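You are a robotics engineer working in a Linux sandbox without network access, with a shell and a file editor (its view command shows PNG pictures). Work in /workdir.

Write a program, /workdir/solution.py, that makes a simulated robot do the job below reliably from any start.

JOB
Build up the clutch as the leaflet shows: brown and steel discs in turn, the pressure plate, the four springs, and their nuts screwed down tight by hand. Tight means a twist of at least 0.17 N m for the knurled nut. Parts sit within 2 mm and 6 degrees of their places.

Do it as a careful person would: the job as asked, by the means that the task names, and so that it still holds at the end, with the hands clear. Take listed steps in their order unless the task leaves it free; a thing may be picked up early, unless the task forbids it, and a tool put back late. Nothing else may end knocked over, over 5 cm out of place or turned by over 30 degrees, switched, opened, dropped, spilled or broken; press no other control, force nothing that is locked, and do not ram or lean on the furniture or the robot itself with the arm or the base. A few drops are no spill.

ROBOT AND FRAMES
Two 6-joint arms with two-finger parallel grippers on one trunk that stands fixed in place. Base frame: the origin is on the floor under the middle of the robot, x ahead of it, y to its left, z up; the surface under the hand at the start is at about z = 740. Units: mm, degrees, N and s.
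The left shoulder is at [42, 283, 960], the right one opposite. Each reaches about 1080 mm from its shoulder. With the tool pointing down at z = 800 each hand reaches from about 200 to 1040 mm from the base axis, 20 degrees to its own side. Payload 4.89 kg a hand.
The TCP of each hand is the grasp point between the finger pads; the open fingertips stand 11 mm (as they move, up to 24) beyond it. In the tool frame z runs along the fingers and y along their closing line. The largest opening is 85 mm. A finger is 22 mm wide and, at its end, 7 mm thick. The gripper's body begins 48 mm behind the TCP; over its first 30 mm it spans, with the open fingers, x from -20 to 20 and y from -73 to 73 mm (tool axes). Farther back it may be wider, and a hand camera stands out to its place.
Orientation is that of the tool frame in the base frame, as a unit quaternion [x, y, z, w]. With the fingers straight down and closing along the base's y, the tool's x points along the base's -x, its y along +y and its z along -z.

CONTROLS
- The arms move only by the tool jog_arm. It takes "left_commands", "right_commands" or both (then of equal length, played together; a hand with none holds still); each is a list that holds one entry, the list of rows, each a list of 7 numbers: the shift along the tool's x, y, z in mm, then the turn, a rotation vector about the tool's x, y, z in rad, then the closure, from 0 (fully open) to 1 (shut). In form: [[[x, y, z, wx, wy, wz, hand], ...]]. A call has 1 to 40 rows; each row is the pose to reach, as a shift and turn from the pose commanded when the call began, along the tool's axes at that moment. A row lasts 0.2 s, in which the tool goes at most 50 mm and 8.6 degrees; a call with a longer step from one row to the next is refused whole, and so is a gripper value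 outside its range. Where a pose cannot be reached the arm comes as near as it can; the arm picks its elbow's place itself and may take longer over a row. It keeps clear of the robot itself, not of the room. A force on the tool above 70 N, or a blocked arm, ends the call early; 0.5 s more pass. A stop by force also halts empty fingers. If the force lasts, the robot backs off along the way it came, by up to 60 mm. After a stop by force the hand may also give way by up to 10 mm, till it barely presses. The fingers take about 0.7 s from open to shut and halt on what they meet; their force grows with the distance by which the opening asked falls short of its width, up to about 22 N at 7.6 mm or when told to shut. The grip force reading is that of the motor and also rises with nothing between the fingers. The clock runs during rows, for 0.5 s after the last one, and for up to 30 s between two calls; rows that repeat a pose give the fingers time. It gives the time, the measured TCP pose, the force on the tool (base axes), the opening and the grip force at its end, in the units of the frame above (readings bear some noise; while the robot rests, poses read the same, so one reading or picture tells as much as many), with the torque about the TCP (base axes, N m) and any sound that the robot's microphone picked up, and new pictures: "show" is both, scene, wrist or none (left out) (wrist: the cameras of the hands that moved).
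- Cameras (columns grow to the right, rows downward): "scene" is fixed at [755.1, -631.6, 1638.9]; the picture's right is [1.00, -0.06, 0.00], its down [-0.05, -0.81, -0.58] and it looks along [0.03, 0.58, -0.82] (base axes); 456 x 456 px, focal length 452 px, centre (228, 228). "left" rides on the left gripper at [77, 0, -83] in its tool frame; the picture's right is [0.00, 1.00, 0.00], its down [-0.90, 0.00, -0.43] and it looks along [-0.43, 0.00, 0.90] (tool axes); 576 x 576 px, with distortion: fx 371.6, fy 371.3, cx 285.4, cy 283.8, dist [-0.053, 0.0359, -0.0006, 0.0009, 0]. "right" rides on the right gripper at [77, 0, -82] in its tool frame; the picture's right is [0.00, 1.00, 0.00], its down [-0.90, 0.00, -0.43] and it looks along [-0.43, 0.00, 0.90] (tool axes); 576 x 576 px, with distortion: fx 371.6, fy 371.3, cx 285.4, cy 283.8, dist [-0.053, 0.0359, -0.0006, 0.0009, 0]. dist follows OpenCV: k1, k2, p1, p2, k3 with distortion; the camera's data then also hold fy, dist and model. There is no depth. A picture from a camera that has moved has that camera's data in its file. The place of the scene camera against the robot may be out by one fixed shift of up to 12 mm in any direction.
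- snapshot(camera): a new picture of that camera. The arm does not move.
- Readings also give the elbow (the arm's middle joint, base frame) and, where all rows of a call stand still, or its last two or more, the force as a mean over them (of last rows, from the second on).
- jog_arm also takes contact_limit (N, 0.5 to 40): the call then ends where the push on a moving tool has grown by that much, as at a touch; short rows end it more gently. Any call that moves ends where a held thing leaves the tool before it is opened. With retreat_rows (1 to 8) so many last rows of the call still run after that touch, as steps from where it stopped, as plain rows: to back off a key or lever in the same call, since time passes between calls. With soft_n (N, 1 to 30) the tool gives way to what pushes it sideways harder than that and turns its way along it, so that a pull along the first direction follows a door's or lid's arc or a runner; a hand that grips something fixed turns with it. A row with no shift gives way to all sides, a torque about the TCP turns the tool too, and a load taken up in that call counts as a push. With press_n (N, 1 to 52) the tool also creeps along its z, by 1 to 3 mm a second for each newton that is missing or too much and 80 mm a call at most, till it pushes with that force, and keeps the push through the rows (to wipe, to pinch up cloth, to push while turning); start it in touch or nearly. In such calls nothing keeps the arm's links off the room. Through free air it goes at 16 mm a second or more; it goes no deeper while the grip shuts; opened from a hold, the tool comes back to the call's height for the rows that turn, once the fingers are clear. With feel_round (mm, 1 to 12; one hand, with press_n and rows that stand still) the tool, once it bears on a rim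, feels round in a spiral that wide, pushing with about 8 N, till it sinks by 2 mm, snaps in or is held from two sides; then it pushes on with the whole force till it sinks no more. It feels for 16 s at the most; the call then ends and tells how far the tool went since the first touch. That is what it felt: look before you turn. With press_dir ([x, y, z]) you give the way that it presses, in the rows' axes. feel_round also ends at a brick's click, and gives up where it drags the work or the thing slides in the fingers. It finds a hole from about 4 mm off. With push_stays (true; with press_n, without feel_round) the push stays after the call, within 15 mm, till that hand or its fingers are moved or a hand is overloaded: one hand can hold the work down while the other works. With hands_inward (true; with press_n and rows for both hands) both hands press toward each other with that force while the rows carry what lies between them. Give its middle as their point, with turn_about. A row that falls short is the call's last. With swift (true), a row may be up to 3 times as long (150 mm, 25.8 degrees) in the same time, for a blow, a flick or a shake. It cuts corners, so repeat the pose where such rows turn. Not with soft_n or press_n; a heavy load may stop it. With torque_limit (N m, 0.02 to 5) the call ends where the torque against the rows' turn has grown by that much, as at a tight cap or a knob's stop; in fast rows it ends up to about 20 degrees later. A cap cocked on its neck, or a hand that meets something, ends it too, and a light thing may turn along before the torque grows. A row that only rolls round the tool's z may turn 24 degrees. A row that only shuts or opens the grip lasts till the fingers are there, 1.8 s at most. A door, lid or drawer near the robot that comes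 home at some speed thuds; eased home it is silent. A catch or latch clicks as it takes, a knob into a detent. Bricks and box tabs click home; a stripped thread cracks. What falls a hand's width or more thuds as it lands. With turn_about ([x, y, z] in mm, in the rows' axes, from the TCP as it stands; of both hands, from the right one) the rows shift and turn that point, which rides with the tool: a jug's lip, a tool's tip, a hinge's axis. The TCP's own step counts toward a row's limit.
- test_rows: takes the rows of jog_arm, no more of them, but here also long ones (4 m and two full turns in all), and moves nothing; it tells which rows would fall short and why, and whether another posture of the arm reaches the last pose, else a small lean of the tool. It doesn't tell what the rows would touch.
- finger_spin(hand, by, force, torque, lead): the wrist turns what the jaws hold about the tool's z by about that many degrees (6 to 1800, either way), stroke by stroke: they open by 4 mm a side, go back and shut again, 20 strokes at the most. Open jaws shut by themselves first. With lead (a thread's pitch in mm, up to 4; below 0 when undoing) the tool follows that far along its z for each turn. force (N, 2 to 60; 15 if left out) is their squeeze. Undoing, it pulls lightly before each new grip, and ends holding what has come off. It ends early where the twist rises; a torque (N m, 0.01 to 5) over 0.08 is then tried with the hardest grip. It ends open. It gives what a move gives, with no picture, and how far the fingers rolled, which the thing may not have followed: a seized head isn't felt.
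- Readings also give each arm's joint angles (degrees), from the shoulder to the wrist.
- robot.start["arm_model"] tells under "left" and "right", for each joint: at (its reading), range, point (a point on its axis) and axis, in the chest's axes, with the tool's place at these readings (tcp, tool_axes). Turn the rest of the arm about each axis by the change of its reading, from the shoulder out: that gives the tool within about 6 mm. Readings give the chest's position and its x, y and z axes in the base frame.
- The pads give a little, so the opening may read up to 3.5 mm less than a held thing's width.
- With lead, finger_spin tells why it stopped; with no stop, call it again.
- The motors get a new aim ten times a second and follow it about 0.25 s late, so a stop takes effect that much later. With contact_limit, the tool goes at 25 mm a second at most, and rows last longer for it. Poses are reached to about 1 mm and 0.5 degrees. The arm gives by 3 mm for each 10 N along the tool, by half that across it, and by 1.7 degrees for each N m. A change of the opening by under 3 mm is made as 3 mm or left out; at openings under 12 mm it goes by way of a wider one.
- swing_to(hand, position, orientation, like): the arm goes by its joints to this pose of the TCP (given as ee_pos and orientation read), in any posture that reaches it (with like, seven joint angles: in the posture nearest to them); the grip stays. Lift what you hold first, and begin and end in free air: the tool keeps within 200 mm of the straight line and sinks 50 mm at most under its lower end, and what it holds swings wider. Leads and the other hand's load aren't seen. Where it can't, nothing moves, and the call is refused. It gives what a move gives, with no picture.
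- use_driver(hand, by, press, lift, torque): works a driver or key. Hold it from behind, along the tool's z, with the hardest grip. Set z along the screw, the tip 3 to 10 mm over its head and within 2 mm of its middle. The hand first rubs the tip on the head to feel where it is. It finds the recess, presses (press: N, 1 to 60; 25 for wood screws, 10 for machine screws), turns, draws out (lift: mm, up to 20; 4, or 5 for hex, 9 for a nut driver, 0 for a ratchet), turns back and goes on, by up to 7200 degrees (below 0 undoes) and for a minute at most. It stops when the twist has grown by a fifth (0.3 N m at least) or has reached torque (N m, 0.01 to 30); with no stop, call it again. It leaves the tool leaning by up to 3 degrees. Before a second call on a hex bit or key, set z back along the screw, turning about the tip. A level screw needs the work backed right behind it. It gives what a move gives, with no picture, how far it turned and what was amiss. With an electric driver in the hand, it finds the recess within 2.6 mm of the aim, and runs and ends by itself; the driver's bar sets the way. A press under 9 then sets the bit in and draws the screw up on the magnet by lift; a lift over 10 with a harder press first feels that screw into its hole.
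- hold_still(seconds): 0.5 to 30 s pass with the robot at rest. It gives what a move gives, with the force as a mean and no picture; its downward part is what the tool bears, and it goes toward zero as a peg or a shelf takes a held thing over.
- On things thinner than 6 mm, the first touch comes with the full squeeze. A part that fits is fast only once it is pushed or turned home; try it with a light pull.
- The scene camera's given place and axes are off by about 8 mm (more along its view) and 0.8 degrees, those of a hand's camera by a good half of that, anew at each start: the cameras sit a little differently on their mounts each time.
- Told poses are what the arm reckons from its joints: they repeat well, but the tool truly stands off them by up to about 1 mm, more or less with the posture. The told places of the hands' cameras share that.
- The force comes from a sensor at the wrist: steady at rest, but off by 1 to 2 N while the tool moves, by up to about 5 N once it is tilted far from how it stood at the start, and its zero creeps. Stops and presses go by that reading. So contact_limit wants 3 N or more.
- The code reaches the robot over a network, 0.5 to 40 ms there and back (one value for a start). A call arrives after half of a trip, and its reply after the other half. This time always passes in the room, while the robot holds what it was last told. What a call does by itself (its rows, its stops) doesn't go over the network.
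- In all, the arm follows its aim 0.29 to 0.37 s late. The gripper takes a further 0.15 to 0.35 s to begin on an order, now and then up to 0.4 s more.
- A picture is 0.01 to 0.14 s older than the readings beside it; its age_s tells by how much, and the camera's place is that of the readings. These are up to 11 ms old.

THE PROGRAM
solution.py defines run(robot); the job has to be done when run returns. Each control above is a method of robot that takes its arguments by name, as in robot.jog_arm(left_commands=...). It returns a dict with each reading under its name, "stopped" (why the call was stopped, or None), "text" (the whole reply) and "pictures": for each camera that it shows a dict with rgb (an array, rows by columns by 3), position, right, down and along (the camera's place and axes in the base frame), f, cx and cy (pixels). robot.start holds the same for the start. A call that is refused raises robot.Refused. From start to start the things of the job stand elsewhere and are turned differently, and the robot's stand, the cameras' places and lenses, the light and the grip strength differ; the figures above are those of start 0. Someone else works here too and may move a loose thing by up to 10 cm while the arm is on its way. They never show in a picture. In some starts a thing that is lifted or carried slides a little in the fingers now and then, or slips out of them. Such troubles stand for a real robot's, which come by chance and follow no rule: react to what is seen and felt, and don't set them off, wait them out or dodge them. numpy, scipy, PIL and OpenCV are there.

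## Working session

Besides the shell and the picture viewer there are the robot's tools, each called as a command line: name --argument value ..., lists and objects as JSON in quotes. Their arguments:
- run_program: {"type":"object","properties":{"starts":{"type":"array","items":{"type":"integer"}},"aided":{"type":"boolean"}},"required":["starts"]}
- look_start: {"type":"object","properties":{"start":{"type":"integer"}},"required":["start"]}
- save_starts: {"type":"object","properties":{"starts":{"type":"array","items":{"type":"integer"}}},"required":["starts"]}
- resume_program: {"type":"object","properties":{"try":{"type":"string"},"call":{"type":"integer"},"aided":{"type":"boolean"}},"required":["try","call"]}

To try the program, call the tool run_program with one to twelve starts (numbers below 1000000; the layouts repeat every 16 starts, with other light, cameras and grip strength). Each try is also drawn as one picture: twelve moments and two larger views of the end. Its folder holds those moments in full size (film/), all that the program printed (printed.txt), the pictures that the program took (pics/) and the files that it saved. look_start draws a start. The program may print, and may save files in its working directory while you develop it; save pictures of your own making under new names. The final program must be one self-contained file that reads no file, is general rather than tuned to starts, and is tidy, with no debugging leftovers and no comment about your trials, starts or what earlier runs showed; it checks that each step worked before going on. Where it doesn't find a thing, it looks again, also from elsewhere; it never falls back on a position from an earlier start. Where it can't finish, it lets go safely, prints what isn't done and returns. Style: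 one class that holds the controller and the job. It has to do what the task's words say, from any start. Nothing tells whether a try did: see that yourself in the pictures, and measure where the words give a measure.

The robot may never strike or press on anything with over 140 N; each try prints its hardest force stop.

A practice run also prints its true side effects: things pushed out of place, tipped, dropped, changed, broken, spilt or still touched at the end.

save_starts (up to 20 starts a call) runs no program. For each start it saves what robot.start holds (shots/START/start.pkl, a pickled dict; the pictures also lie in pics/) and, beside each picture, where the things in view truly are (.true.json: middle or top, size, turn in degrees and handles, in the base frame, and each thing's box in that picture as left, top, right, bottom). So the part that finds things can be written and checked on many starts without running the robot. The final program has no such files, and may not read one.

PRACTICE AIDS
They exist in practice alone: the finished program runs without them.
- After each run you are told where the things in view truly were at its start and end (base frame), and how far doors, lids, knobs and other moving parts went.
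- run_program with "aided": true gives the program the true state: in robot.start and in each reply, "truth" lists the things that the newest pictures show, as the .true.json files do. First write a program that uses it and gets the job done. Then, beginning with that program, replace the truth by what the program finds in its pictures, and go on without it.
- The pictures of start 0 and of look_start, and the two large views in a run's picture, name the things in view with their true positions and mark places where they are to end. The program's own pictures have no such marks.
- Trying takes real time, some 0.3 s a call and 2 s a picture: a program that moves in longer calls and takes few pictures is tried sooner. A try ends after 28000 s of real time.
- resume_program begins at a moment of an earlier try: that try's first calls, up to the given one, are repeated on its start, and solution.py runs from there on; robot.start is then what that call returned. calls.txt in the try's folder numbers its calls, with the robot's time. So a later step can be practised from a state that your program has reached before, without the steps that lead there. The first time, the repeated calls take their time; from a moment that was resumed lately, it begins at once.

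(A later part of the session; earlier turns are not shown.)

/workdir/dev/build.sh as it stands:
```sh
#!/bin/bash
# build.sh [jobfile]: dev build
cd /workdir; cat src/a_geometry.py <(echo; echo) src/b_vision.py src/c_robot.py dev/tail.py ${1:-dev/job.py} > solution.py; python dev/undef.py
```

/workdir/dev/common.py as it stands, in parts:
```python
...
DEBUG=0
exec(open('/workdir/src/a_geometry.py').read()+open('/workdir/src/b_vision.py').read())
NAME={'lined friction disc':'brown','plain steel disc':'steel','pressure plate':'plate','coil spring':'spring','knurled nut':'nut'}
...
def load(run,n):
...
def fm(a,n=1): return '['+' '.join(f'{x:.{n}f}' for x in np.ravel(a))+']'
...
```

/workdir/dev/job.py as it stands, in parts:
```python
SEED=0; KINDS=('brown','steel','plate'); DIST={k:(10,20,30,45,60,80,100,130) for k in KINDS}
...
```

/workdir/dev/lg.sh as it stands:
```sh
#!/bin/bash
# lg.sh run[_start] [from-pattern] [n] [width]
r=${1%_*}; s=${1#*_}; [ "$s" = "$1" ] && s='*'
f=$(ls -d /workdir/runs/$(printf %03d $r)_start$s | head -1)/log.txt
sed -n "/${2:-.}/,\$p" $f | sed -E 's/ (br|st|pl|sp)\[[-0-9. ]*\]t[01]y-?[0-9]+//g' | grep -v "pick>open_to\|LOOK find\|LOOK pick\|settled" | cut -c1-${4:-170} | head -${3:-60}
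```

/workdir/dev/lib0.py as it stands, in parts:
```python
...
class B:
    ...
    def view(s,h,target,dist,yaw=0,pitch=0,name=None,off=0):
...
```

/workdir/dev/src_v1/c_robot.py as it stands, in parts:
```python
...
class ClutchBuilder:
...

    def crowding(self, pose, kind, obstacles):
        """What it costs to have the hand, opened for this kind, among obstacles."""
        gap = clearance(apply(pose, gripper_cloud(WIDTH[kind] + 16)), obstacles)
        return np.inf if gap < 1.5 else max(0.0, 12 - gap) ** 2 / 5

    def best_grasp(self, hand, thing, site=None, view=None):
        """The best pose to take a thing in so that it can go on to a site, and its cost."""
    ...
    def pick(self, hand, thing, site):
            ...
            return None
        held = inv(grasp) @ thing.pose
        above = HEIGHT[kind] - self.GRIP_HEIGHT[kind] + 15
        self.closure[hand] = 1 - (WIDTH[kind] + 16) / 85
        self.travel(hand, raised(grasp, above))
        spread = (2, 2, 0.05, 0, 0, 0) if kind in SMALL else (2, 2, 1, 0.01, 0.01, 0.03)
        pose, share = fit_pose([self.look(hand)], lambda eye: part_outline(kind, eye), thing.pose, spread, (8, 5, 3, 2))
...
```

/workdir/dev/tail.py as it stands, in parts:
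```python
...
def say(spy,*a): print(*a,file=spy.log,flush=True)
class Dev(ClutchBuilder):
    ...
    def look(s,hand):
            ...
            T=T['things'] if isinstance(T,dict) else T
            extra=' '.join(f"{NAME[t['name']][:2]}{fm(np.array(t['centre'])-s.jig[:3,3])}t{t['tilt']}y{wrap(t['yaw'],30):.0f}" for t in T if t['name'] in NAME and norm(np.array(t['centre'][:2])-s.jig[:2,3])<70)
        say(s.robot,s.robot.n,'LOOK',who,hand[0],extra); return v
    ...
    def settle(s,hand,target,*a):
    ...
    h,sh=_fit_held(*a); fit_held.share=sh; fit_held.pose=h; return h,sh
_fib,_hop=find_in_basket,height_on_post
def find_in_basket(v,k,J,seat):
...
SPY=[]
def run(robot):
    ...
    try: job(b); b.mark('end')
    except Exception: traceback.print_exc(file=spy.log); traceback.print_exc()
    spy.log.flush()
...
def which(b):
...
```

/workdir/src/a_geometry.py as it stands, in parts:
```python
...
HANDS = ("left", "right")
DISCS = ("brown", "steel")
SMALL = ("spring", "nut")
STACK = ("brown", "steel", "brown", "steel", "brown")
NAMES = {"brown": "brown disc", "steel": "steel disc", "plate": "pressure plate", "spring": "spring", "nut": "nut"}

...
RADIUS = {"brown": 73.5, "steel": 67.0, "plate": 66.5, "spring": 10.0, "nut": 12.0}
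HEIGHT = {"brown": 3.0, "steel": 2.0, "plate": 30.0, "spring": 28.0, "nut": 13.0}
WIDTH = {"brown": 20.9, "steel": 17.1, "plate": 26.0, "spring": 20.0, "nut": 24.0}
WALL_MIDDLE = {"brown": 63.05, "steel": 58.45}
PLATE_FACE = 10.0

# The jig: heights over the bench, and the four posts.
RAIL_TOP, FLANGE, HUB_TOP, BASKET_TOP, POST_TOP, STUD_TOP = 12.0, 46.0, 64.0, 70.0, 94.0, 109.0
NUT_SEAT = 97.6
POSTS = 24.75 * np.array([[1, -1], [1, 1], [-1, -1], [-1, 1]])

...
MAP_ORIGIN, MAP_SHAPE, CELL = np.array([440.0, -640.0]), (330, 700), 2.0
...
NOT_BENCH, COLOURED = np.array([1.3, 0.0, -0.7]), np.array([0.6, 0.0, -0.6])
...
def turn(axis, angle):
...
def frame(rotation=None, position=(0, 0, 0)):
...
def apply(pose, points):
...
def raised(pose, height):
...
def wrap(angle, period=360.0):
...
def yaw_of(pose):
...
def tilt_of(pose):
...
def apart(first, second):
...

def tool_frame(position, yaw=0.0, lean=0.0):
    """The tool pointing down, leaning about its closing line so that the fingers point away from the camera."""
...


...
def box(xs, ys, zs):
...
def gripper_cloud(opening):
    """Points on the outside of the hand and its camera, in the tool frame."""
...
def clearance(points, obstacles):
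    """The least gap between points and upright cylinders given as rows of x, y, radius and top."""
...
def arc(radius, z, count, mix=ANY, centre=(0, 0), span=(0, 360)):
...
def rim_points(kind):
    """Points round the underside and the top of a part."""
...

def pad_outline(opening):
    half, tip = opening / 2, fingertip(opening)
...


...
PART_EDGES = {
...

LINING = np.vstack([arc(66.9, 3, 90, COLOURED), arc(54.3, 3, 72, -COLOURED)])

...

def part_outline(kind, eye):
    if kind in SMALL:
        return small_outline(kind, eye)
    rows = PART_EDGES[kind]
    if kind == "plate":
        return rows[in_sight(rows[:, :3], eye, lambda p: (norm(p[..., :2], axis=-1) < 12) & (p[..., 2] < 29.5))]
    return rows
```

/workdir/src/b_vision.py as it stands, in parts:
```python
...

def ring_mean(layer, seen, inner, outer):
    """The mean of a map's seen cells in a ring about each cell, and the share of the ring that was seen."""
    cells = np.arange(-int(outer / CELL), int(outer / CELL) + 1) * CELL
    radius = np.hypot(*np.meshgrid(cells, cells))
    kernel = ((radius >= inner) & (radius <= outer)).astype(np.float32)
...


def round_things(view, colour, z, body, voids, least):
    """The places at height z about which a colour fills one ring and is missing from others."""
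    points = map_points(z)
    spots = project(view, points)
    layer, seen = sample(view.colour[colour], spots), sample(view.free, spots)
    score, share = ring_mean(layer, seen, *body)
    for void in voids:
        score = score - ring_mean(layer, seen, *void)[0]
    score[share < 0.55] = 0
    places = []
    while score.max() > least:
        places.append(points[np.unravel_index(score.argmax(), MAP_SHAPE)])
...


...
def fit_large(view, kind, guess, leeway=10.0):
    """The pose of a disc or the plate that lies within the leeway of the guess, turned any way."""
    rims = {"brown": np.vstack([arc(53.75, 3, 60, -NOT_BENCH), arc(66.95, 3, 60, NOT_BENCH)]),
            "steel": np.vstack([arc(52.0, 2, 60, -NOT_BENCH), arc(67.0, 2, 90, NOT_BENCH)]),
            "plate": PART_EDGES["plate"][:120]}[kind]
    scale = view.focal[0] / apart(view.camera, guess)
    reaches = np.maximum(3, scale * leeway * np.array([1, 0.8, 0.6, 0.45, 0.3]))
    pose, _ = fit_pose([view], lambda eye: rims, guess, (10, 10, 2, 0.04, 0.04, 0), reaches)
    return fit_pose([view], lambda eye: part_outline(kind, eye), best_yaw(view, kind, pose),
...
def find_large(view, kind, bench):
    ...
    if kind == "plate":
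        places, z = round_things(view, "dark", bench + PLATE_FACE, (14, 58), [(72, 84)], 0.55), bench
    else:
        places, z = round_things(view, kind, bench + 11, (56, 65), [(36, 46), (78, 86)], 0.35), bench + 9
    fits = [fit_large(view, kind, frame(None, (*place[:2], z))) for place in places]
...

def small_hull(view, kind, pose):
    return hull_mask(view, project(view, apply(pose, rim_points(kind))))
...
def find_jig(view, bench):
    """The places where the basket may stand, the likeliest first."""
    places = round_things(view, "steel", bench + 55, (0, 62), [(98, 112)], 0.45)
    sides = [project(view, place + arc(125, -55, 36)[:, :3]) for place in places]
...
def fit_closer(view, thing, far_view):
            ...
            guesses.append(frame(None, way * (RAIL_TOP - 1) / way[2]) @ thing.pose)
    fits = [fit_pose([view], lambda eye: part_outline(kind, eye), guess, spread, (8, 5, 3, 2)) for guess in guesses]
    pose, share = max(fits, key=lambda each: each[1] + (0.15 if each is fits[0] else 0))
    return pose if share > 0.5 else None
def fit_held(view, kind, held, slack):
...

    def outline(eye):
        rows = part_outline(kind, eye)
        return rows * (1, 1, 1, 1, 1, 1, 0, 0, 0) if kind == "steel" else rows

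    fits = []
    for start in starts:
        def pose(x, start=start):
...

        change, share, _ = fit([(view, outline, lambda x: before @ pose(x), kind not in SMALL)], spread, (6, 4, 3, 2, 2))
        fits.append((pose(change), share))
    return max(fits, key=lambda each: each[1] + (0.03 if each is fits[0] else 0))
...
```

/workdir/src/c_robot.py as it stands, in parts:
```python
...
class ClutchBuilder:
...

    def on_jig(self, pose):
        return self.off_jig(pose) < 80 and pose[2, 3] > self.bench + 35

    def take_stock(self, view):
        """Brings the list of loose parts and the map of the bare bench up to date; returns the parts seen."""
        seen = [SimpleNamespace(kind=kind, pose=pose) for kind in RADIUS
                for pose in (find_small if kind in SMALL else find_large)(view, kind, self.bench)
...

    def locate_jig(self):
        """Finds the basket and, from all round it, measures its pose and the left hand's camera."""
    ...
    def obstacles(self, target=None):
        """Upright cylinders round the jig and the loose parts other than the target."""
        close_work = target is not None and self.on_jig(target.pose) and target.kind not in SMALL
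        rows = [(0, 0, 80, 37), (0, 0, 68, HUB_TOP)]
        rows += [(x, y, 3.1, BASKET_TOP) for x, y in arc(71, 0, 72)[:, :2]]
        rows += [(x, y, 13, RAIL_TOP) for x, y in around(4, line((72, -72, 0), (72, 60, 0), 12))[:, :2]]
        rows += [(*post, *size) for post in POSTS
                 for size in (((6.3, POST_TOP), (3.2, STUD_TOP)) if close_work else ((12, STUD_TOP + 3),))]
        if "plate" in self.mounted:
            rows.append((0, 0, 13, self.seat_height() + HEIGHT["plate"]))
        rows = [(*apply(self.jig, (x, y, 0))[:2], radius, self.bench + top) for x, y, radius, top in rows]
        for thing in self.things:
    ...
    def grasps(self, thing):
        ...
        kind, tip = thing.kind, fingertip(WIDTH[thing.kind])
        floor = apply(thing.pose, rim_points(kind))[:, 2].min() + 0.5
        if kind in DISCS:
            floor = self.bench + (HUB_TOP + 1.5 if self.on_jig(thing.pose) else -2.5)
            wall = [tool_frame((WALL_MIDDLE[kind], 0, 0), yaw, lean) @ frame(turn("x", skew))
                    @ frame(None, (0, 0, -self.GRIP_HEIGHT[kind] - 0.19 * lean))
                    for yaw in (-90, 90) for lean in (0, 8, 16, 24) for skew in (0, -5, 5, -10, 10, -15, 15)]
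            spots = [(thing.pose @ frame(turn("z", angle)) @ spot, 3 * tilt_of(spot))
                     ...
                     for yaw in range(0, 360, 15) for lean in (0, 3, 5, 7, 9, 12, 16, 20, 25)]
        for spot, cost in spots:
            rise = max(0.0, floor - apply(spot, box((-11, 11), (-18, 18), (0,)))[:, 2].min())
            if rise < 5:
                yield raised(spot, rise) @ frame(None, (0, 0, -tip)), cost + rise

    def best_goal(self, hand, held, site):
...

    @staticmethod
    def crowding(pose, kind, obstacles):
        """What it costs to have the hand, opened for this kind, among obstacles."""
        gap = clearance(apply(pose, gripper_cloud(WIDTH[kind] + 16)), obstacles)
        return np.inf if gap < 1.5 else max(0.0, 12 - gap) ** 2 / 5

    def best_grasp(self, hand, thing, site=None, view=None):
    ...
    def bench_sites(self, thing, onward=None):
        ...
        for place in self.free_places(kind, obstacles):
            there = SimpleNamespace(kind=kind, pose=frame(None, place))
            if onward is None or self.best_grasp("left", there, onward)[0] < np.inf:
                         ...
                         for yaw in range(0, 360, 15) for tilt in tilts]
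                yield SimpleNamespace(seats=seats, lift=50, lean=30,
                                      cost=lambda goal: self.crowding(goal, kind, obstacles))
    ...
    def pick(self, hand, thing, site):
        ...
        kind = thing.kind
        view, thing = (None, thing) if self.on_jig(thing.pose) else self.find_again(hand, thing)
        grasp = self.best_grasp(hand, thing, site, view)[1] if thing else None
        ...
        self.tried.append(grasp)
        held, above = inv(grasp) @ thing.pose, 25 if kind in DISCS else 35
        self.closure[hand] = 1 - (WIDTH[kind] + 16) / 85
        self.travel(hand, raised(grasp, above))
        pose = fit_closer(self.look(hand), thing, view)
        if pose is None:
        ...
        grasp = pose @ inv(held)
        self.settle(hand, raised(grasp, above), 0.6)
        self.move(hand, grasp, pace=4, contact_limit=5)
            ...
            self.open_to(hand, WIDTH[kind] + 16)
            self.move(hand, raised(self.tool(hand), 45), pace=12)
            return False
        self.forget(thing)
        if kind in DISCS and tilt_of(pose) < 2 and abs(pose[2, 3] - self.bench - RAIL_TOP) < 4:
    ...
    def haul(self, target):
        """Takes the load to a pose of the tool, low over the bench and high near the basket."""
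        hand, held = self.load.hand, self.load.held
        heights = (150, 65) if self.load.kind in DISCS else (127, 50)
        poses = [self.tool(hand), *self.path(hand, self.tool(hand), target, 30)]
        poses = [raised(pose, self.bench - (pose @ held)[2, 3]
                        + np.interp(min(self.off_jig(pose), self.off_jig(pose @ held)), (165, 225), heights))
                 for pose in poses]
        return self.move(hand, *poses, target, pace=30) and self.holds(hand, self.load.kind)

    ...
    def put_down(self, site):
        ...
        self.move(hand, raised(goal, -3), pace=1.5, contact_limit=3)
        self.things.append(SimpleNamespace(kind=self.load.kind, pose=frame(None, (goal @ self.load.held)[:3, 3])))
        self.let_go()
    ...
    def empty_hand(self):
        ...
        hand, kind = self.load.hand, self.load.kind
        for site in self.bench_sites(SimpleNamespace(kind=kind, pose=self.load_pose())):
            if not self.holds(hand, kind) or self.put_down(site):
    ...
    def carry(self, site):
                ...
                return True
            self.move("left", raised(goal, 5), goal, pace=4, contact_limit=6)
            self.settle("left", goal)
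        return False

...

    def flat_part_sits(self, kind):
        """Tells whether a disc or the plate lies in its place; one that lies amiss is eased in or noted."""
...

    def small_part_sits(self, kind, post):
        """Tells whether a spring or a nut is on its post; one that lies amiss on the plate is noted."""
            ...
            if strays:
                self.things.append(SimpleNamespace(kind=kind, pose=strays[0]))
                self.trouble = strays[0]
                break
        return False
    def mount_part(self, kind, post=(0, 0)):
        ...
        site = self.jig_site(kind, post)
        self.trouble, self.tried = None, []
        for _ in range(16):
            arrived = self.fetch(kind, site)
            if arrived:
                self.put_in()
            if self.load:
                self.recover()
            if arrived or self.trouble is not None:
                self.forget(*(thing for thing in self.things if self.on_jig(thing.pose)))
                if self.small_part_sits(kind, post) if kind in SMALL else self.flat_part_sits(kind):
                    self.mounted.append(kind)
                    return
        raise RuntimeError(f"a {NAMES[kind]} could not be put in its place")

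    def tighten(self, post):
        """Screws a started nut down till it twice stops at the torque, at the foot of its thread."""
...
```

View /workdir/view/v.png

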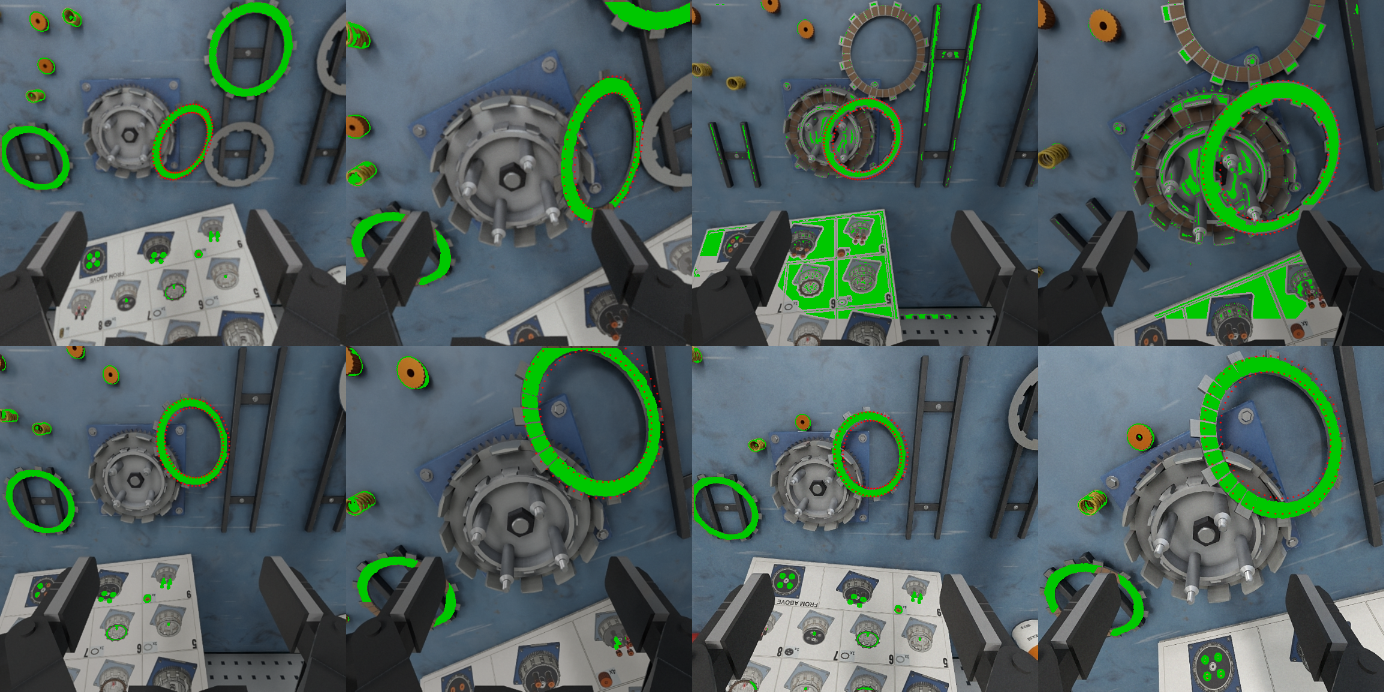

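```bash
cd /workdir; grep -h "carry>move" runs/015_start*/log.txt | grep -c stopped; grep -h "carry>move" runs/015_start*/log.txt | wc -l;  grep -h "carry>move" runs/015_start*/log.txt | grep stopped | cut -c1-170 | head; dev/lg.sh 17_7 "^133 " 8 200; grep -h "in_hand" runs/015_start[1235]/log.txt | grep change | awk '{print $2, $3}' | sort | awk '{a[$1]=a[$1]" "$2} END{for(k in a) print k, substr(a[k],1,100)}'
```

```text
0
73
133 f>carry>move l 6 {'contact_limit': 6} t233 [880.5 167.1 836.8] F [0.1 0.5 2.3] M [0.07 -0.01 -0.01] op 19.6 35.8 stopped in row 6 (left hand): the force on the tool changed 
138 LOOK in_hand l br[-0.1 1.8 74.1]t5y-1
   in_hand brown  0.71 change [0.5 -0.4 -1.9] [-3.4 -1.8 -0.6] est-true [0.3 -0.0 -1.8] tilt 4.2/5 yaw 0.4
139 f>carry>move l 5 {'contact_limit': 6} t240 [878.7 167.5 831.5] F [0.8 0.9 0.6] M [-0.03 0.08 0.00] op 19.6 35.8 stopped in row 5 (left hand): the force on the tool changed  stops so far: 1, the ha
144 LOOK in_hand l br[0.9 0.8 75.1]t3y0
   in_hand brown  0.70 change [0.1 -0.3 -1.8] [-2.4 -1.5 -0.2] est-true [-0.2 0.8 -2.1] tilt 2.8/3 yaw -0.1
145 f>carry>move l 5 {'contact_limit': 6} t246 [878.9 167.8 829.9] F [0.2 2.0 1.2] M [0.15 0.01 -0.02] op 19.6 36.3 stopped in row 3 (left hand): the force on the tool changed  stops so far: 1, the ha
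150 LOOK in_hand l br[-1.1 0.8 76.1]t2y0
nut  0.68 0.72 0.75 0.77 0.80 0.80 0.80 0.80 0.80 0.82 0.82 0.82 0.82 0.82 0.82 0.83 0.83 0.83 0.83 0.83
brown  0.65 0.71 0.72 0.74 0.78 0.78 0.79 0.79 0.79 0.79 0.81 0.81 0.82 0.82 0.83 0.83 0.84 0.84 0.84 0.84
plate  0.99 0.99 0.99 1.00 1.00 1.00 1.00 1.00 1.00 1.00 1.00 1.00 1.00
steel  0.81 0.81 0.81 0.83 0.83 0.84 0.85 0.85 0.85 0.86 0.87 0.87 0.87 0.88 0.88 0.90 0.90 0.91 0.94 0.95
spring  0.50 0.53 0.56 0.58 0.58 0.58 0.58 0.59 0.59 0.59 0.59 0.62 0.62 0.64 0.66 0.66 0.66 0.67 0.67 0.67
```

```bash
cd /workdir; cp -r src dev/src_v2; python - <<'E'
import re
p='src/a_geometry.py'; s=open(p).read()
s=s.replace('''LINING = np.vstack(''','''RIMS = {"brown": np.vstack([arc(53.75, 3, 60, -NOT_BENCH), arc(66.95, 3, 60, NOT_BENCH)]),
        "steel": np.vstack([arc(52.0, 2, 60, -NOT_BENCH), arc(67.0, 2, 90, NOT_BENCH)]),
        "plate": PART_EDGES["plate"][:120]}

LINING = np.vstack(''')
s=s.replace('''def part_outline(kind, eye):
    if kind in SMALL:
        return small_outline(kind, eye)
    rows = PART_EDGES[kind]
    if kind == "plate":
        return rows[in_sight(rows[:, :3], eye, lambda p: (norm(p[..., :2], axis=-1) < 12) & (p[..., 2] < 29.5))]
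    return rows
''','''def unsigned(rows):
    """The outline for a background that may be lighter or darker than the part."""
    return rows * (1, 1, 1, 1, 1, 1, 0, 0, 0)


def part_outline(kind, eye, over_bench=True):
    if kind in SMALL:
        return small_outline(kind, eye)
    rows = PART_EDGES[kind]
    if kind == "plate":
        return rows[in_sight(rows[:, :3], eye, lambda p: (norm(p[..., :2], axis=-1) < 12) & (p[..., 2] < 29.5))]
    return rows if over_bench or kind == "brown" else unsigned(rows)
''')
s=s.replace('''PLATE_FACE = 10.0
''','''PLATE_FACE = 10.0

# The colour of a flat part's face, the radii between which it shows, and those between which it doesn't.
FACES = {"brown": ("brown", (56, 65), [(36, 46), (78, 86)]), "steel": ("steel", (56, 65), [(36, 46), (78, 86)]),
         "plate": ("dark", (14, 58), [(72, 84)])}
''')
open(p,'w').write(s)

p='src/b_vision.py'; s=open(p).read()
s=s.replace('''def ring_mean(layer, seen, inner, outer):
    """The mean of a map's seen cells in a ring about each cell, and the share of the ring that was seen."""
    cells = np.arange(-int(outer / CELL), int(outer / CELL) + 1) * CELL
''','''def ring_mean(layer, seen, inner, outer, cell=CELL):
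    """The mean of a map's seen cells in a ring about each cell, and the share of the ring that was seen."""
    cells = np.arange(-int(outer / cell), int(outer / cell) + 1) * cell
''')
s=s.replace('''def round_things(view, colour, z, body, voids, least):
    """The places at height z about which a colour fills one ring and is missing from others."""
    points = map_points(z)
    spots = project(view, points)
    layer, seen = sample(view.colour[colour], spots), sample(view.free, spots)
    score, share = ring_mean(layer, seen, *body)
    for void in voids:
        score = score - ring_mean(layer, seen, *void)[0]
    score[share < 0.55] = 0
    places = []
''','''def ring_score(layer, seen, body, voids, cell=CELL):
    """How well a map's layer fills one ring about each cell and is missing from others."""
    score, share = ring_mean(layer, seen, *body, cell)
    return (score - sum(ring_mean(layer, seen, *void, cell)[0] for void in voids)) * (share >= 0.55)


def round_things(view, z, least, colour, body, voids):
    """The places at height z about which a colour fills one ring and is missing from others."""
    points = map_points(z)
    spots = project(view, points)
    score = ring_score(sample(view.colour[colour], spots), sample(view.free, spots), body, voids)
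    places = []
''')
s=s.replace('''    rims = {"brown": np.vstack([arc(53.75, 3, 60, -NOT_BENCH), arc(66.95, 3, 60, NOT_BENCH)]),
            "steel": np.vstack([arc(52.0, 2, 60, -NOT_BENCH), arc(67.0, 2, 90, NOT_BENCH)]),
            "plate": PART_EDGES["plate"][:120]}[kind]
''','')
s=s.replace("fit_pose([view], lambda eye: rims, guess, (10, 10, 2,","fit_pose([view], lambda eye: RIMS[kind], guess, (10, 10, 2,")
s=s.replace('''round_things(view, "dark", bench + PLATE_FACE, (14, 58), [(72, 84)], 0.55), bench''','''round_things(view, bench + PLATE_FACE, 0.55, *FACES[kind]), bench''')
s=s.replace('''round_things(view, kind, bench + 11, (56, 65), [(36, 46), (78, 86)], 0.35), bench + 9''','''round_things(view, bench + 11, 0.35, *FACES[kind]), bench + 9''')
s=s.replace('''round_things(view, "steel", bench + 55, (0, 62), [(98, 112)], 0.45)''','''round_things(view, bench + 55, 0.45, "steel", (0, 62), [(98, 112)])''')
s=s.replace('''def small_hull(''','''def face_layers(view, kind, known):
    """Where a view shows the face of a flat part and where it could, leaving out the discs at known poses."""
    free, layer = view.free.copy(), view.colour[FACES[kind][0]]
    for pose in known:
        rims = [project(view, apply(pose, arc(radius, HEIGHT[kind], 36)[:, :3])) for radius in (69, 51)]
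        cv2.fillPoly(free, np.int32(np.clip(rims, -2000, 2000)), 0)
    if kind == "steel":
        slope = np.hypot(*np.gradient(np.log(cv2.GaussianBlur(view.image.mean(2), (0, 0), 1.2) + 6)))
        layer = layer * (slope < 0.004 + 1.5 * np.median(slope))
    return np.dstack([layer * free, free]).astype(np.float32)


def find_astray(views, kind, place, known):
    """The pose of a flat part that lies at any slant near a place on the bench and is not a known one, or None."""
    cell = 4.0
    steps = np.arange(-50, 51) * cell
    grid = box(steps, steps, (0,)).reshape(len(steps), len(steps), 3)
    layers = [face_layers(view, kind, known) for view in views]
    slants = [turn("z", yaw) @ turn("y", tilt) for tilt in range(0, 73, 12)
              for yaw in np.linspace(0, 360, 1 + int(30 * np.sin(np.radians(tilt))), endpoint=False)]
    guesses = []
    for slant in slants:
        for height in range(0, 161, 14):
            points = apply(frame(slant, place + (0, 0, 50)) @ frame(None, (0, 0, height - 56)), grid)
            shown = np.mean([sample(layer, project(view, points)) for view, layer in zip(views, layers)], axis=0)
            score = ring_score(shown[..., 0], shown[..., 1], *FACES[kind][1:], cell)
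            score *= np.abs(points[..., 2] - place[2] - 50) < 70
            guesses.append((score.max(), frame(slant, points[np.unravel_index(score.argmax(), score.shape)])))
    fits = []
    for _, guess in sorted(guesses, key=lambda each: -each[0])[:8]:
        pose = guess @ frame(None, (0, 0, -RIMS[kind][0, 2]))
        pose, _ = fit_pose(views, lambda eye: unsigned(RIMS[kind]), pose, (10, 10, 10, 0.2, 0.2, 0), (12, 9, 7, 5, 4, 3))
        if all(apart(pose, other) > 8 for other in known):
            fits += [fit_pose(views, lambda eye: part_outline(kind, eye, False), best_yaw(view, kind, pose),
                              (5, 5, 5, 0.1, 0.1, 0.1), (5, 4, 3, 2, 2)) for view in views]
    pose, share = max(fits, key=lambda each: each[1], default=(None, 0))
    return pose if share > 0.55 else None


def small_hull(''')
s=s.replace('''
    def outline(eye):
        rows = part_outline(kind, eye)
        return rows * (1, 1, 1, 1, 1, 1, 0, 0, 0) if kind == "steel" else rows

''','''
''')
s=s.replace('''        change, share, _ = fit([(view, outline, lambda x: before @ pose(x), kind not in SMALL)], spread, (6, 4, 3, 2, 2))
''','''        term = view, lambda eye: part_outline(kind, eye, False), lambda x: before @ pose(x), kind not in SMALL
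        change, share, _ = fit([term], spread, (6, 4, 3, 2, 2))
''')
s=s.replace('''    fits = [fit_pose([view], lambda eye: part_outline(kind, eye), guess, spread, (8, 5, 3, 2)) for guess in guesses]
''','''    fits = [fit_pose([view], lambda eye: part_outline(kind, eye, far_view is not None), guess, spread, (8, 5, 3, 2))
            for guess in guesses]
''')
open(p,'w').write(s)
E
cat > dev/t_lean.py <<'E'
exec(open('/workdir/dev/common.py').read())
_fp=fit_pose; SH=[]
def fit_pose(*a,**k):
    r=_fp(*a,**k)
    if a[4]==(5,4,3,2,2): SH.append(r[1])
    return r
def case(run,ns,kind):
    views=[load(run,n) for n in ns]; J=views[0].d['jig']; SH.clear()
    T=[t for t in views[0].T if NAME[t['name']]==kind]
    c=lambda t:np.array(t['centre'])-J[:3,3]
    odd=[t for t in T if c(t)[2]>26 and (norm(c(t)[:2])>8 or c(t)[2]>62)]
    known=[frame(None,np.array(o['centre'])-(0,0,HEIGHT[kind]/2)) for o in T if o not in odd]
    t0=time.process_time(); p=find_astray(views,kind,J[:3,3],known)
    print(run,ns,kind,'true',*[fm(c(t),0)+f" t{t['tilt']} y{wrap(t['yaw'],30):.0f}" for t in odd],'|',None if p is None else fm(p[:3,3]-J[:3,3])+f' t{tilt_of(p):.1f} y{wrap(yaw_of(p),30):.1f}',fm(sorted(SH)[::-1][:5],2),f'{time.process_time()-t0:.1f}s')
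if __name__=='__main__':
  for a in [('17_6',(37,39),'brown'),('17_10',(162,164),'steel'),('17_10',(164,166),'steel'),('17_10',(116,118),'brown'),('17_7',(117,121),'brown'),('17_6',(114,116),'brown'),('15_5',(39,41),'brown'),
          ('17_10',(162,164),'brown'),('17_10',(162,164),'plate'),('17_6',(37,39),'steel'),('17_10',(116,118),'steel'),('17_10',(75,77),'steel'),('17_10',(38,40),'brown')]: case(*a)
E
python dev/t_lean.py
```

```text
17_6 (37, 39) brown true [17 91 46] t38 y13 | [16.5 90.1 46.9] t38.7 y13.2 [0.66 0.66 0.66 0.66 0.66] 15.3s
17_10 (162, 164) steel true [5 55 69] t18 y-10 | [4.7 54.9 68.5] t17.5 y-12.4 [0.93 0.93 0.93 0.93 0.93] 15.9s
17_10 (164, 166) steel true [5 55 69] t18 y-10 | [4.9 54.9 68.2] t17.5 y-11.5 [0.96 0.96 0.96 0.96 0.96] 14.4s
17_10 (116, 118) brown true [-58 96 43] t34 y5 | [-58.3 95.4 42.8] t34.2 y13.0 [0.91 0.91 0.91 0.91 0.91] 14.2s
17_7 (117, 121) brown true [-51 88 42] t34 y-1 | [-50.7 87.7 41.1] t33.3 y3.6 [0.92 0.92 0.92 0.92 0.92] 14.5s
17_6 (114, 116) brown true [-3 63 70] t9 y-3 [29 114 46] t26 y3 | [-2.2 63.0 70.1] t9.3 y-3.2 [0.85 0.84 0.84 0.84 0.84] 15.0s
15_5 (39, 41) brown true [-0 14 71] t1 y1 | [-0.5 14.0 70.4] t1.6 y1.2 [0.85 0.85 0.85 0.85 0.85] 14.3s
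17_10 (162, 164) brown true | None [0.19 0.19 0.18 0.18 0.16] 15.7s
17_10 (162, 164) plate true | None [0.12 0.12 0.12 0.12 0.11] 12.6s
17_6 (37, 39) steel true | [213.7 -75.0 35.8] t39.0 y-11.1 [0.62 0.61 0.61 0.60 0.37] 15.5s
17_10 (116, 118) steel true | None [0.41 0.41 0.41 0.40 0.36] 15.7s
17_10 (75, 77) steel true | None [0.44 0.42 0.28 0.26 0.25] 15.4s
17_10 (38, 40) brown true | None [0.17 0.16 0.15 0.15 0.14] 15.1s
```

```bash
cd /workdir; cat > dev/t_lean2.py <<'E'
__name__='x'
exec(open('/workdir/dev/t_lean.py').read())
_sorted=sorted
def sorted(x,**k):
    r=_sorted(x,**k)
    if k and len(r)>500: print('   scores',fm([e[0] for e in r[:8]],2))
    return r
for a in [('17_6',(37,39),'brown'),('17_10',(162,164),'steel'),('17_10',(164,166),'steel'),('17_7',(117,121),'brown'),('17_6',(37,39),'steel'),('17_10',(116,118),'steel'),('17_10',(162,164),'plate')]: case(*a)
E
python dev/t_lean2.py
```

```text
   scores [0.82 0.82 0.53 0.51 0.50 0.48 0.48 0.47]
17_6 (37, 39) brown true [17 91 46] t38 y13 | [16.5 90.1 46.9] t38.7 y13.2 [0.66 0.66 0.66 0.66 0.66] 13.4s
   scores [0.67 0.66 0.65 0.63 0.63 0.63 0.61 0.61]
17_10 (162, 164) steel true [5 55 69] t18 y-10 | [4.7 54.9 68.5] t17.5 y-12.4 [0.93 0.93 0.93 0.93 0.93] 15.2s
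   scores [0.64 0.55 0.54 0.53 0.52 0.51 0.44 0.42]
17_10 (164, 166) steel true [5 55 69] t18 y-10 | [4.9 54.9 68.2] t17.5 y-11.5 [0.96 0.96 0.96 0.96 0.96] 14.6s
   scores [0.99 0.76 0.66 0.64 0.63 0.61 0.56 0.56]
17_7 (117, 121) brown true [-51 88 42] t34 y-1 | [-50.7 87.7 41.1] t33.3 y3.6 [0.92 0.92 0.92 0.92 0.92] 14.4s
   scores [0.22 0.22 0.20 0.19 0.18 0.18 0.18 0.18]
17_6 (37, 39) steel true | [213.7 -75.0 35.8] t39.0 y-11.1 [0.62 0.61 0.61 0.60 0.37] 14.7s
   scores [0.18 0.18 0.17 0.17 0.17 0.15 0.15 0.15]
17_10 (116, 118) steel true | None [0.41 0.41 0.41 0.40 0.36] 15.0s
   scores [0.36 0.36 0.36 0.35 0.34 0.34 0.34 0.34]
17_10 (162, 164) plate true | None [0.12 0.12 0.12 0.12 0.11] 11.3s
```

```bash
cd /workdir; python - <<'E'
def sub(s,a,b,n=1):
    assert s.count(a)>=1,a
    if n==1: assert s.count(a)==1,(s.count(a),a)
    return s.replace(a,b)
p='src/a_geometry.py'; s=open(p).read()
s=sub(s,'''NAMES = {''','''COUNT = {"brown": 3, "steel": 2, "plate": 1, "spring": 4, "nut": 4}
NAMES = {''')
s=sub(s,'''def tool_frame(''','''def part(kind, pose, astray=False):
    """A loose part. One that is astray doesn't lie flat on the bench or its rails."""
    return SimpleNamespace(kind=kind, pose=pose, astray=astray)


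def tool_frame(''')
s=sub(s,'''def pad_outline(''','''def lowest(kind, pose):
    return apply(pose, rim_points(kind))[:, 2].min()


def pad_outline(''')
open(p,'w').write(s)

p='src/b_vision.py'; s=open(p).read()
s=sub(s,'''    for _, guess in sorted(guesses, key=lambda each: -each[0])[:8]:
        pose = guess @ frame(None, (0, 0, -RIMS[kind][0, 2]))
        pose, _ = fit_pose(views, lambda eye: unsigned(RIMS[kind]), pose, (10, 10, 10, 0.2, 0.2, 0), (12, 9, 7, 5, 4, 3))
        if all(apart(pose, other) > 8 for other in known):
''','''    for score, guess in sorted(guesses, key=lambda each: -each[0])[:8]:
        pose, _ = fit_pose(views, lambda eye: unsigned(RIMS[kind]), guess @ frame(None, (0, 0, -RIMS[kind][0, 2])),
                           (10, 10, 10, 0.2, 0.2, 0), (12, 9, 7, 5, 4, 3))
        if score > 0.33 and all(apart(pose, other) > 8 for other in known):
''')
open(p,'w').write(s)

p='src/c_robot.py'; s=open(p).read()
s=sub(s,'''    def on_jig(self, pose):
        return self.off_jig(pose) < 80 and pose[2, 3] > self.bench + 35

''','')
s=sub(s,'''        seen = [SimpleNamespace(kind=kind, pose=pose) for kind in RADIUS''','''        seen = [part(kind, pose) for kind in RADIUS''')
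s=sub(s,'''    def locate_jig(self):''','''    def missing(self, kind):
        return sum(thing.kind == kind for thing in self.things) + self.mounted.count(kind) < COUNT[kind]

    def trace(self, kind):
        """The pose of a flat part that was let go or lost; None if it lies plainly on the bench or isn't seen."""
        for yaw in (-25, 20):
            pose = find_in_basket(self.inspect(yaw), kind, self.jig, self.seat_height())
            if pose is not None:
                return pose
        for place in [self.jig] + ([] if self.trouble is None else [self.trouble]):
            x, y = place[:2, 3]
            views = [self.look_from("left" if y > -200 else "right", tool_frame((x - 30, y, self.bench + height), yaw))
                     for height, yaw in ((300, 30), (230, -30))]
            self.take_stock(views[0])
            known = [thing.pose for thing in self.things if thing.kind == kind]
            pose = find_astray(views, kind, np.array([x, y, self.bench]), known)
            if pose is not None or not self.missing(kind):
                return pose
        return None

    def locate_jig(self):''')
s=sub(s,'''        close_work = target is not None and self.on_jig(target.pose) and target.kind not in SMALL
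''','')
s=sub(s,'''        rows += [(*post, *size) for post in POSTS
                 for size in (((6.3, POST_TOP), (3.2, STUD_TOP)) if close_work else ((12, STUD_TOP + 3),))]
        if "plate" in self.mounted:
            rows.append((0, 0, 13, self.seat_height() + HEIGHT["plate"]))
''','''        rows += [(*post, *size) for post in POSTS for size in ((6.3, POST_TOP), (3.2, STUD_TOP))]
        rows += [(0, 0, 13, self.seat_height() + HEIGHT["plate"])] * self.mounted.count("plate")
        for kind, top in (("spring", NUT_SEAT), ("nut", NUT_SEAT + HEIGHT["nut"])):
            rows += [(*post, RADIUS[kind], top) for post in POSTS[:self.mounted.count(kind)]]
''')
s=sub(s,'''        floor = apply(thing.pose, rim_points(kind))[:, 2].min() + 0.5
        if kind in DISCS:
            floor = self.bench + (HUB_TOP + 1.5 if self.on_jig(thing.pose) else -2.5)
''','''        if kind in DISCS:
''')
s=sub(s,'''for yaw in (-90, 90) for lean in (0, 8, 16, 24) for skew''','''for yaw in (-90, 90) for lean in range(0, 41, 8) for skew''')
s=sub(s,'''        for spot, cost in spots:
            rise =''','''        for spot, cost in spots:
            floor = lowest(kind, thing.pose) + 0.5
            if kind in DISCS:
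                floor = self.bench + (HUB_TOP + 1.5 if self.off_jig(spot) < 80 else -2.5)
            rise =''')
s=sub(s,'''    @staticmethod
    def crowding(pose, kind, obstacles):
        """What it costs to have the hand, opened for this kind, among obstacles."""
        gap = clearance(apply(pose, gripper_cloud(WIDTH[kind] + 16)), obstacles)
        return np.inf if gap < 1.5 else max(0.0, 12 - gap) ** 2 / 5
''','''    def crowding(self, pose, kind, obstacles):
        """What it costs to have the hand, opened for this kind, among obstacles."""
        points = apply(pose, gripper_cloud(WIDTH[kind] + 16))
        gap = clearance(points, obstacles)
        return np.inf if gap < 1.5 or points[:, 2].min() < self.bench - 8 else max(0.0, 12 - gap) ** 2 / 5
''')
s=sub(s,'''            there = SimpleNamespace(kind=kind, pose=frame(None, place))''','''            there = part(kind, frame(None, place))''')
s=sub(s,'''lift=50, lean=30,''','''lift=50, lean=45,''')
s=sub(s,'''(None, thing) if self.on_jig(thing.pose) else''','''(None, thing) if thing.astray else''')
s=sub(s,'''        held, above = inv(grasp) @ thing.pose, 25 if kind in DISCS else 35
        self.closure[hand] = 1 - (WIDTH[kind] + 16) / 85
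        self.travel(hand, raised(grasp, above))
''','''        held = inv(grasp) @ thing.pose
        above = frame(None, (0, 0, 35) if kind in SMALL else thing.pose[:3, 2] * (25 if kind in DISCS else 35))
        self.closure[hand] = 1 - (WIDTH[kind] + 16) / 85
        self.travel(hand, above @ grasp)
''')
s=sub(s,'''        self.settle(hand, raised(grasp, above), 0.6)''','''        self.settle(hand, above @ grasp, 0.6)''')
s=sub(s,'''            self.move(hand, raised(self.tool(hand), 45), pace=12)
            return False
        self.forget(thing)''','''            self.move(hand, above @ self.tool(hand), pace=12)
            return False
        self.forget(thing)''')
s=sub(s,'''        hand, held = self.load.hand, self.load.held
        heights = (150, 65) if self.load.kind in DISCS else (127, 50)
''','''        hand, kind, held = self.load.hand, self.load.kind, self.load.held
        heights = (145, 60) if kind in DISCS else (127, 50)
''')
s=sub(s,'''self.bench - (pose @ held)[2, 3]
''','''self.bench - lowest(kind, pose @ held)
''')
s=sub(s,'''pace=30) and self.holds(hand, self.load.kind)''','''pace=30) and self.holds(hand, kind)''')
s=sub(s,'''SimpleNamespace(kind=self.load.kind, pose=frame(None, (goal @ self.load.held)[:3, 3]))''','''part(self.load.kind, frame(None, (goal @ self.load.held)[:3, 3]))''')
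s=sub(s,'''SimpleNamespace(kind=kind, pose=self.load_pose())''','''part(kind, self.load_pose())''')
s=sub(s,'''            self.move("left", raised(goal, 5), goal, pace=4, contact_limit=6)
            self.settle("left", goal)
''','''            if self.move("left", raised(goal, 5), goal, pace=4, contact_limit=6):
                self.settle("left", goal)
            elif tolerance > 0.7:
                break
            else:
                self.move("left", raised(goal, 15), pace=10)
''')
a=s.index('    def flat_part_sits'); b=s.index('    def small_part_sits')
s=s[:a]+'''    def note_astray(self, kind, pose):
        self.things.append(part(kind, pose, astray=True))
        self.trouble = pose

    def flat_part_sits(self, kind):
        """Tells whether a disc or the plate lies in its place; one that lies amiss is noted or eased in."""
        for _ in range(5):
            pose = self.trace(kind)
            if pose is None:
                return False
            if apart(pose, raised(self.jig, self.seat_height())) < 3.5 and tilt_of(pose) < 2.5:
                return True
            if any(self.best_grasp(hand, part(kind, pose))[0] < np.inf for hand in HANDS):
                self.note_astray(kind, pose)
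                return False
            if kind in DISCS and self.off_jig(pose) < 15:
                self.wipe(pose)
        raise RuntimeError(f"a {NAMES[kind]} is stuck at the basket")

'''+s[b:]
s=sub(s,'''                self.things.append(SimpleNamespace(kind=kind, pose=strays[0]))
                self.trouble = strays[0]
''','''                self.note_astray(kind, strays[0])
''')
a=s.index('        self.trouble, self.tried = None, []'); b=s.index('        raise RuntimeError(f"a {NAMES[kind]} could not be put')
s=s[:a]+'''        self.trouble, self.tried = None, []
        may_sit = kind in SMALL and self.missing(kind)
        for _ in range(16):
            if may_sit:
                self.forget(*(thing for thing in self.things if thing.astray))
                if self.small_part_sits(kind, post) if kind in SMALL else self.flat_part_sits(kind):
                    self.mounted.append(kind)
                    return
            arrived = self.fetch(kind, site)
            if arrived:
                self.put_in()
            if self.load:
                self.recover()
            may_sit = arrived or self.trouble is not None
'''+s[b:]
open(p,'w').write(s)
E
grep -n "on_jig" src/*.py dev/tail.py; grep -n "SimpleNamespace(kind" src/*.py
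```

```text
src/a_geometry.py:97:    return SimpleNamespace(kind=kind, pose=pose, astray=astray)
```

```bash
cd /workdir; python - <<'E'
def sub(s,a,b):
    assert s.count(a)==1,(s.count(a),a)
    return s.replace(a,b)
p='src/c_robot.py'; s=open(p).read()
s=sub(s,'''            if may_sit:
                self.forget(*(thing for thing in self.things if thing.astray))
                if self.small_part_sits(kind, post) if kind in SMALL else self.flat_part_sits(kind):
                    self.mounted.append(kind)
                    return
''','''            if may_sit and (self.small_part_sits(kind, post) if kind in SMALL else self.flat_part_sits(kind)):
                self.mounted.append(kind)
                return
''')
s=sub(s,'''            may_sit = arrived or self.trouble is not None
''','''            self.forget(*(thing for thing in self.things if thing.astray))
            may_sit = arrived or self.trouble is not None and self.missing(kind)
''')
open(p,'w').write(s)
p='dev/tail.py'; s=open(p).read()
s=sub(s,"traceback.print_exc(file=spy.log); traceback.print_exc()","traceback.print_exc(file=spy.log); print('CRASH',traceback.format_exc()[-150:])")
s=sub(s,"_fib,_hop=","""_fa=find_astray
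def find_astray(v,k,place,known):
    p=_fa(v,k,place,known); say(SPY[0],'   astray',k,None if p is None else fm(p[:3,3])+f' t{tilt_of(p):.1f}'); return p
_fib,_hop=""")
s=sub(s,"<90:","<130:"); s=sub(s,"-s.jig[:2,3])<70)","-s.jig[:2,3])<150 and t['centre'][2]>s.bench+18)")
open(p,'w').write(s)
E
cat > dev/job_drop.py <<'E'
def job(b):
    i=which(b); rng=np.random.default_rng(i+SEED); done=set(); orig=b.haul
    def haul(target):
        key=len(b.mounted); kind=b.load.kind
        if key in done or b.load.hand!='left' or b.off_jig(target@b.load.held)>60 or kind not in DIST: return orig(target)
        done.add(key); d=rng.uniform(*DIST[kind]); mv=b.move
        def move(hand,*poses,**k):
            b.move=mv; end=(poses[-1]@b.load.held)[:2,3]
            far=[norm((p@b.load.held)[:2,3]-end) for p in poses]
            n=next(j for j,f in enumerate(far) if f<=d)
            last=poses[n]
            if n: last=next((p for p in b.path(hand,poses[n-1],poses[n],2) if norm((p@b.load.held)[:2,3]-end)<=d),last)
            if not mv(hand,*poses[:n],last,**k): return False
            say(b.robot,'!! DROP',kind,round(d),'h',round(b.load_pose()[2,3]-b.bench)); b.open_to(hand,WIDTH[kind]+8); b.open_to(hand,0); return False
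        b.move=move; return orig(target)
    b.haul=haul; b.build()
E
(echo "SEED=100; DIST=dict(brown=(0,130),steel=(0,130),plate=(0,110),spring=(0,130),nut=(0,130))"; cat dev/job_drop.py) > dev/job.py; dev/build.sh
```

```text
(no output)
```

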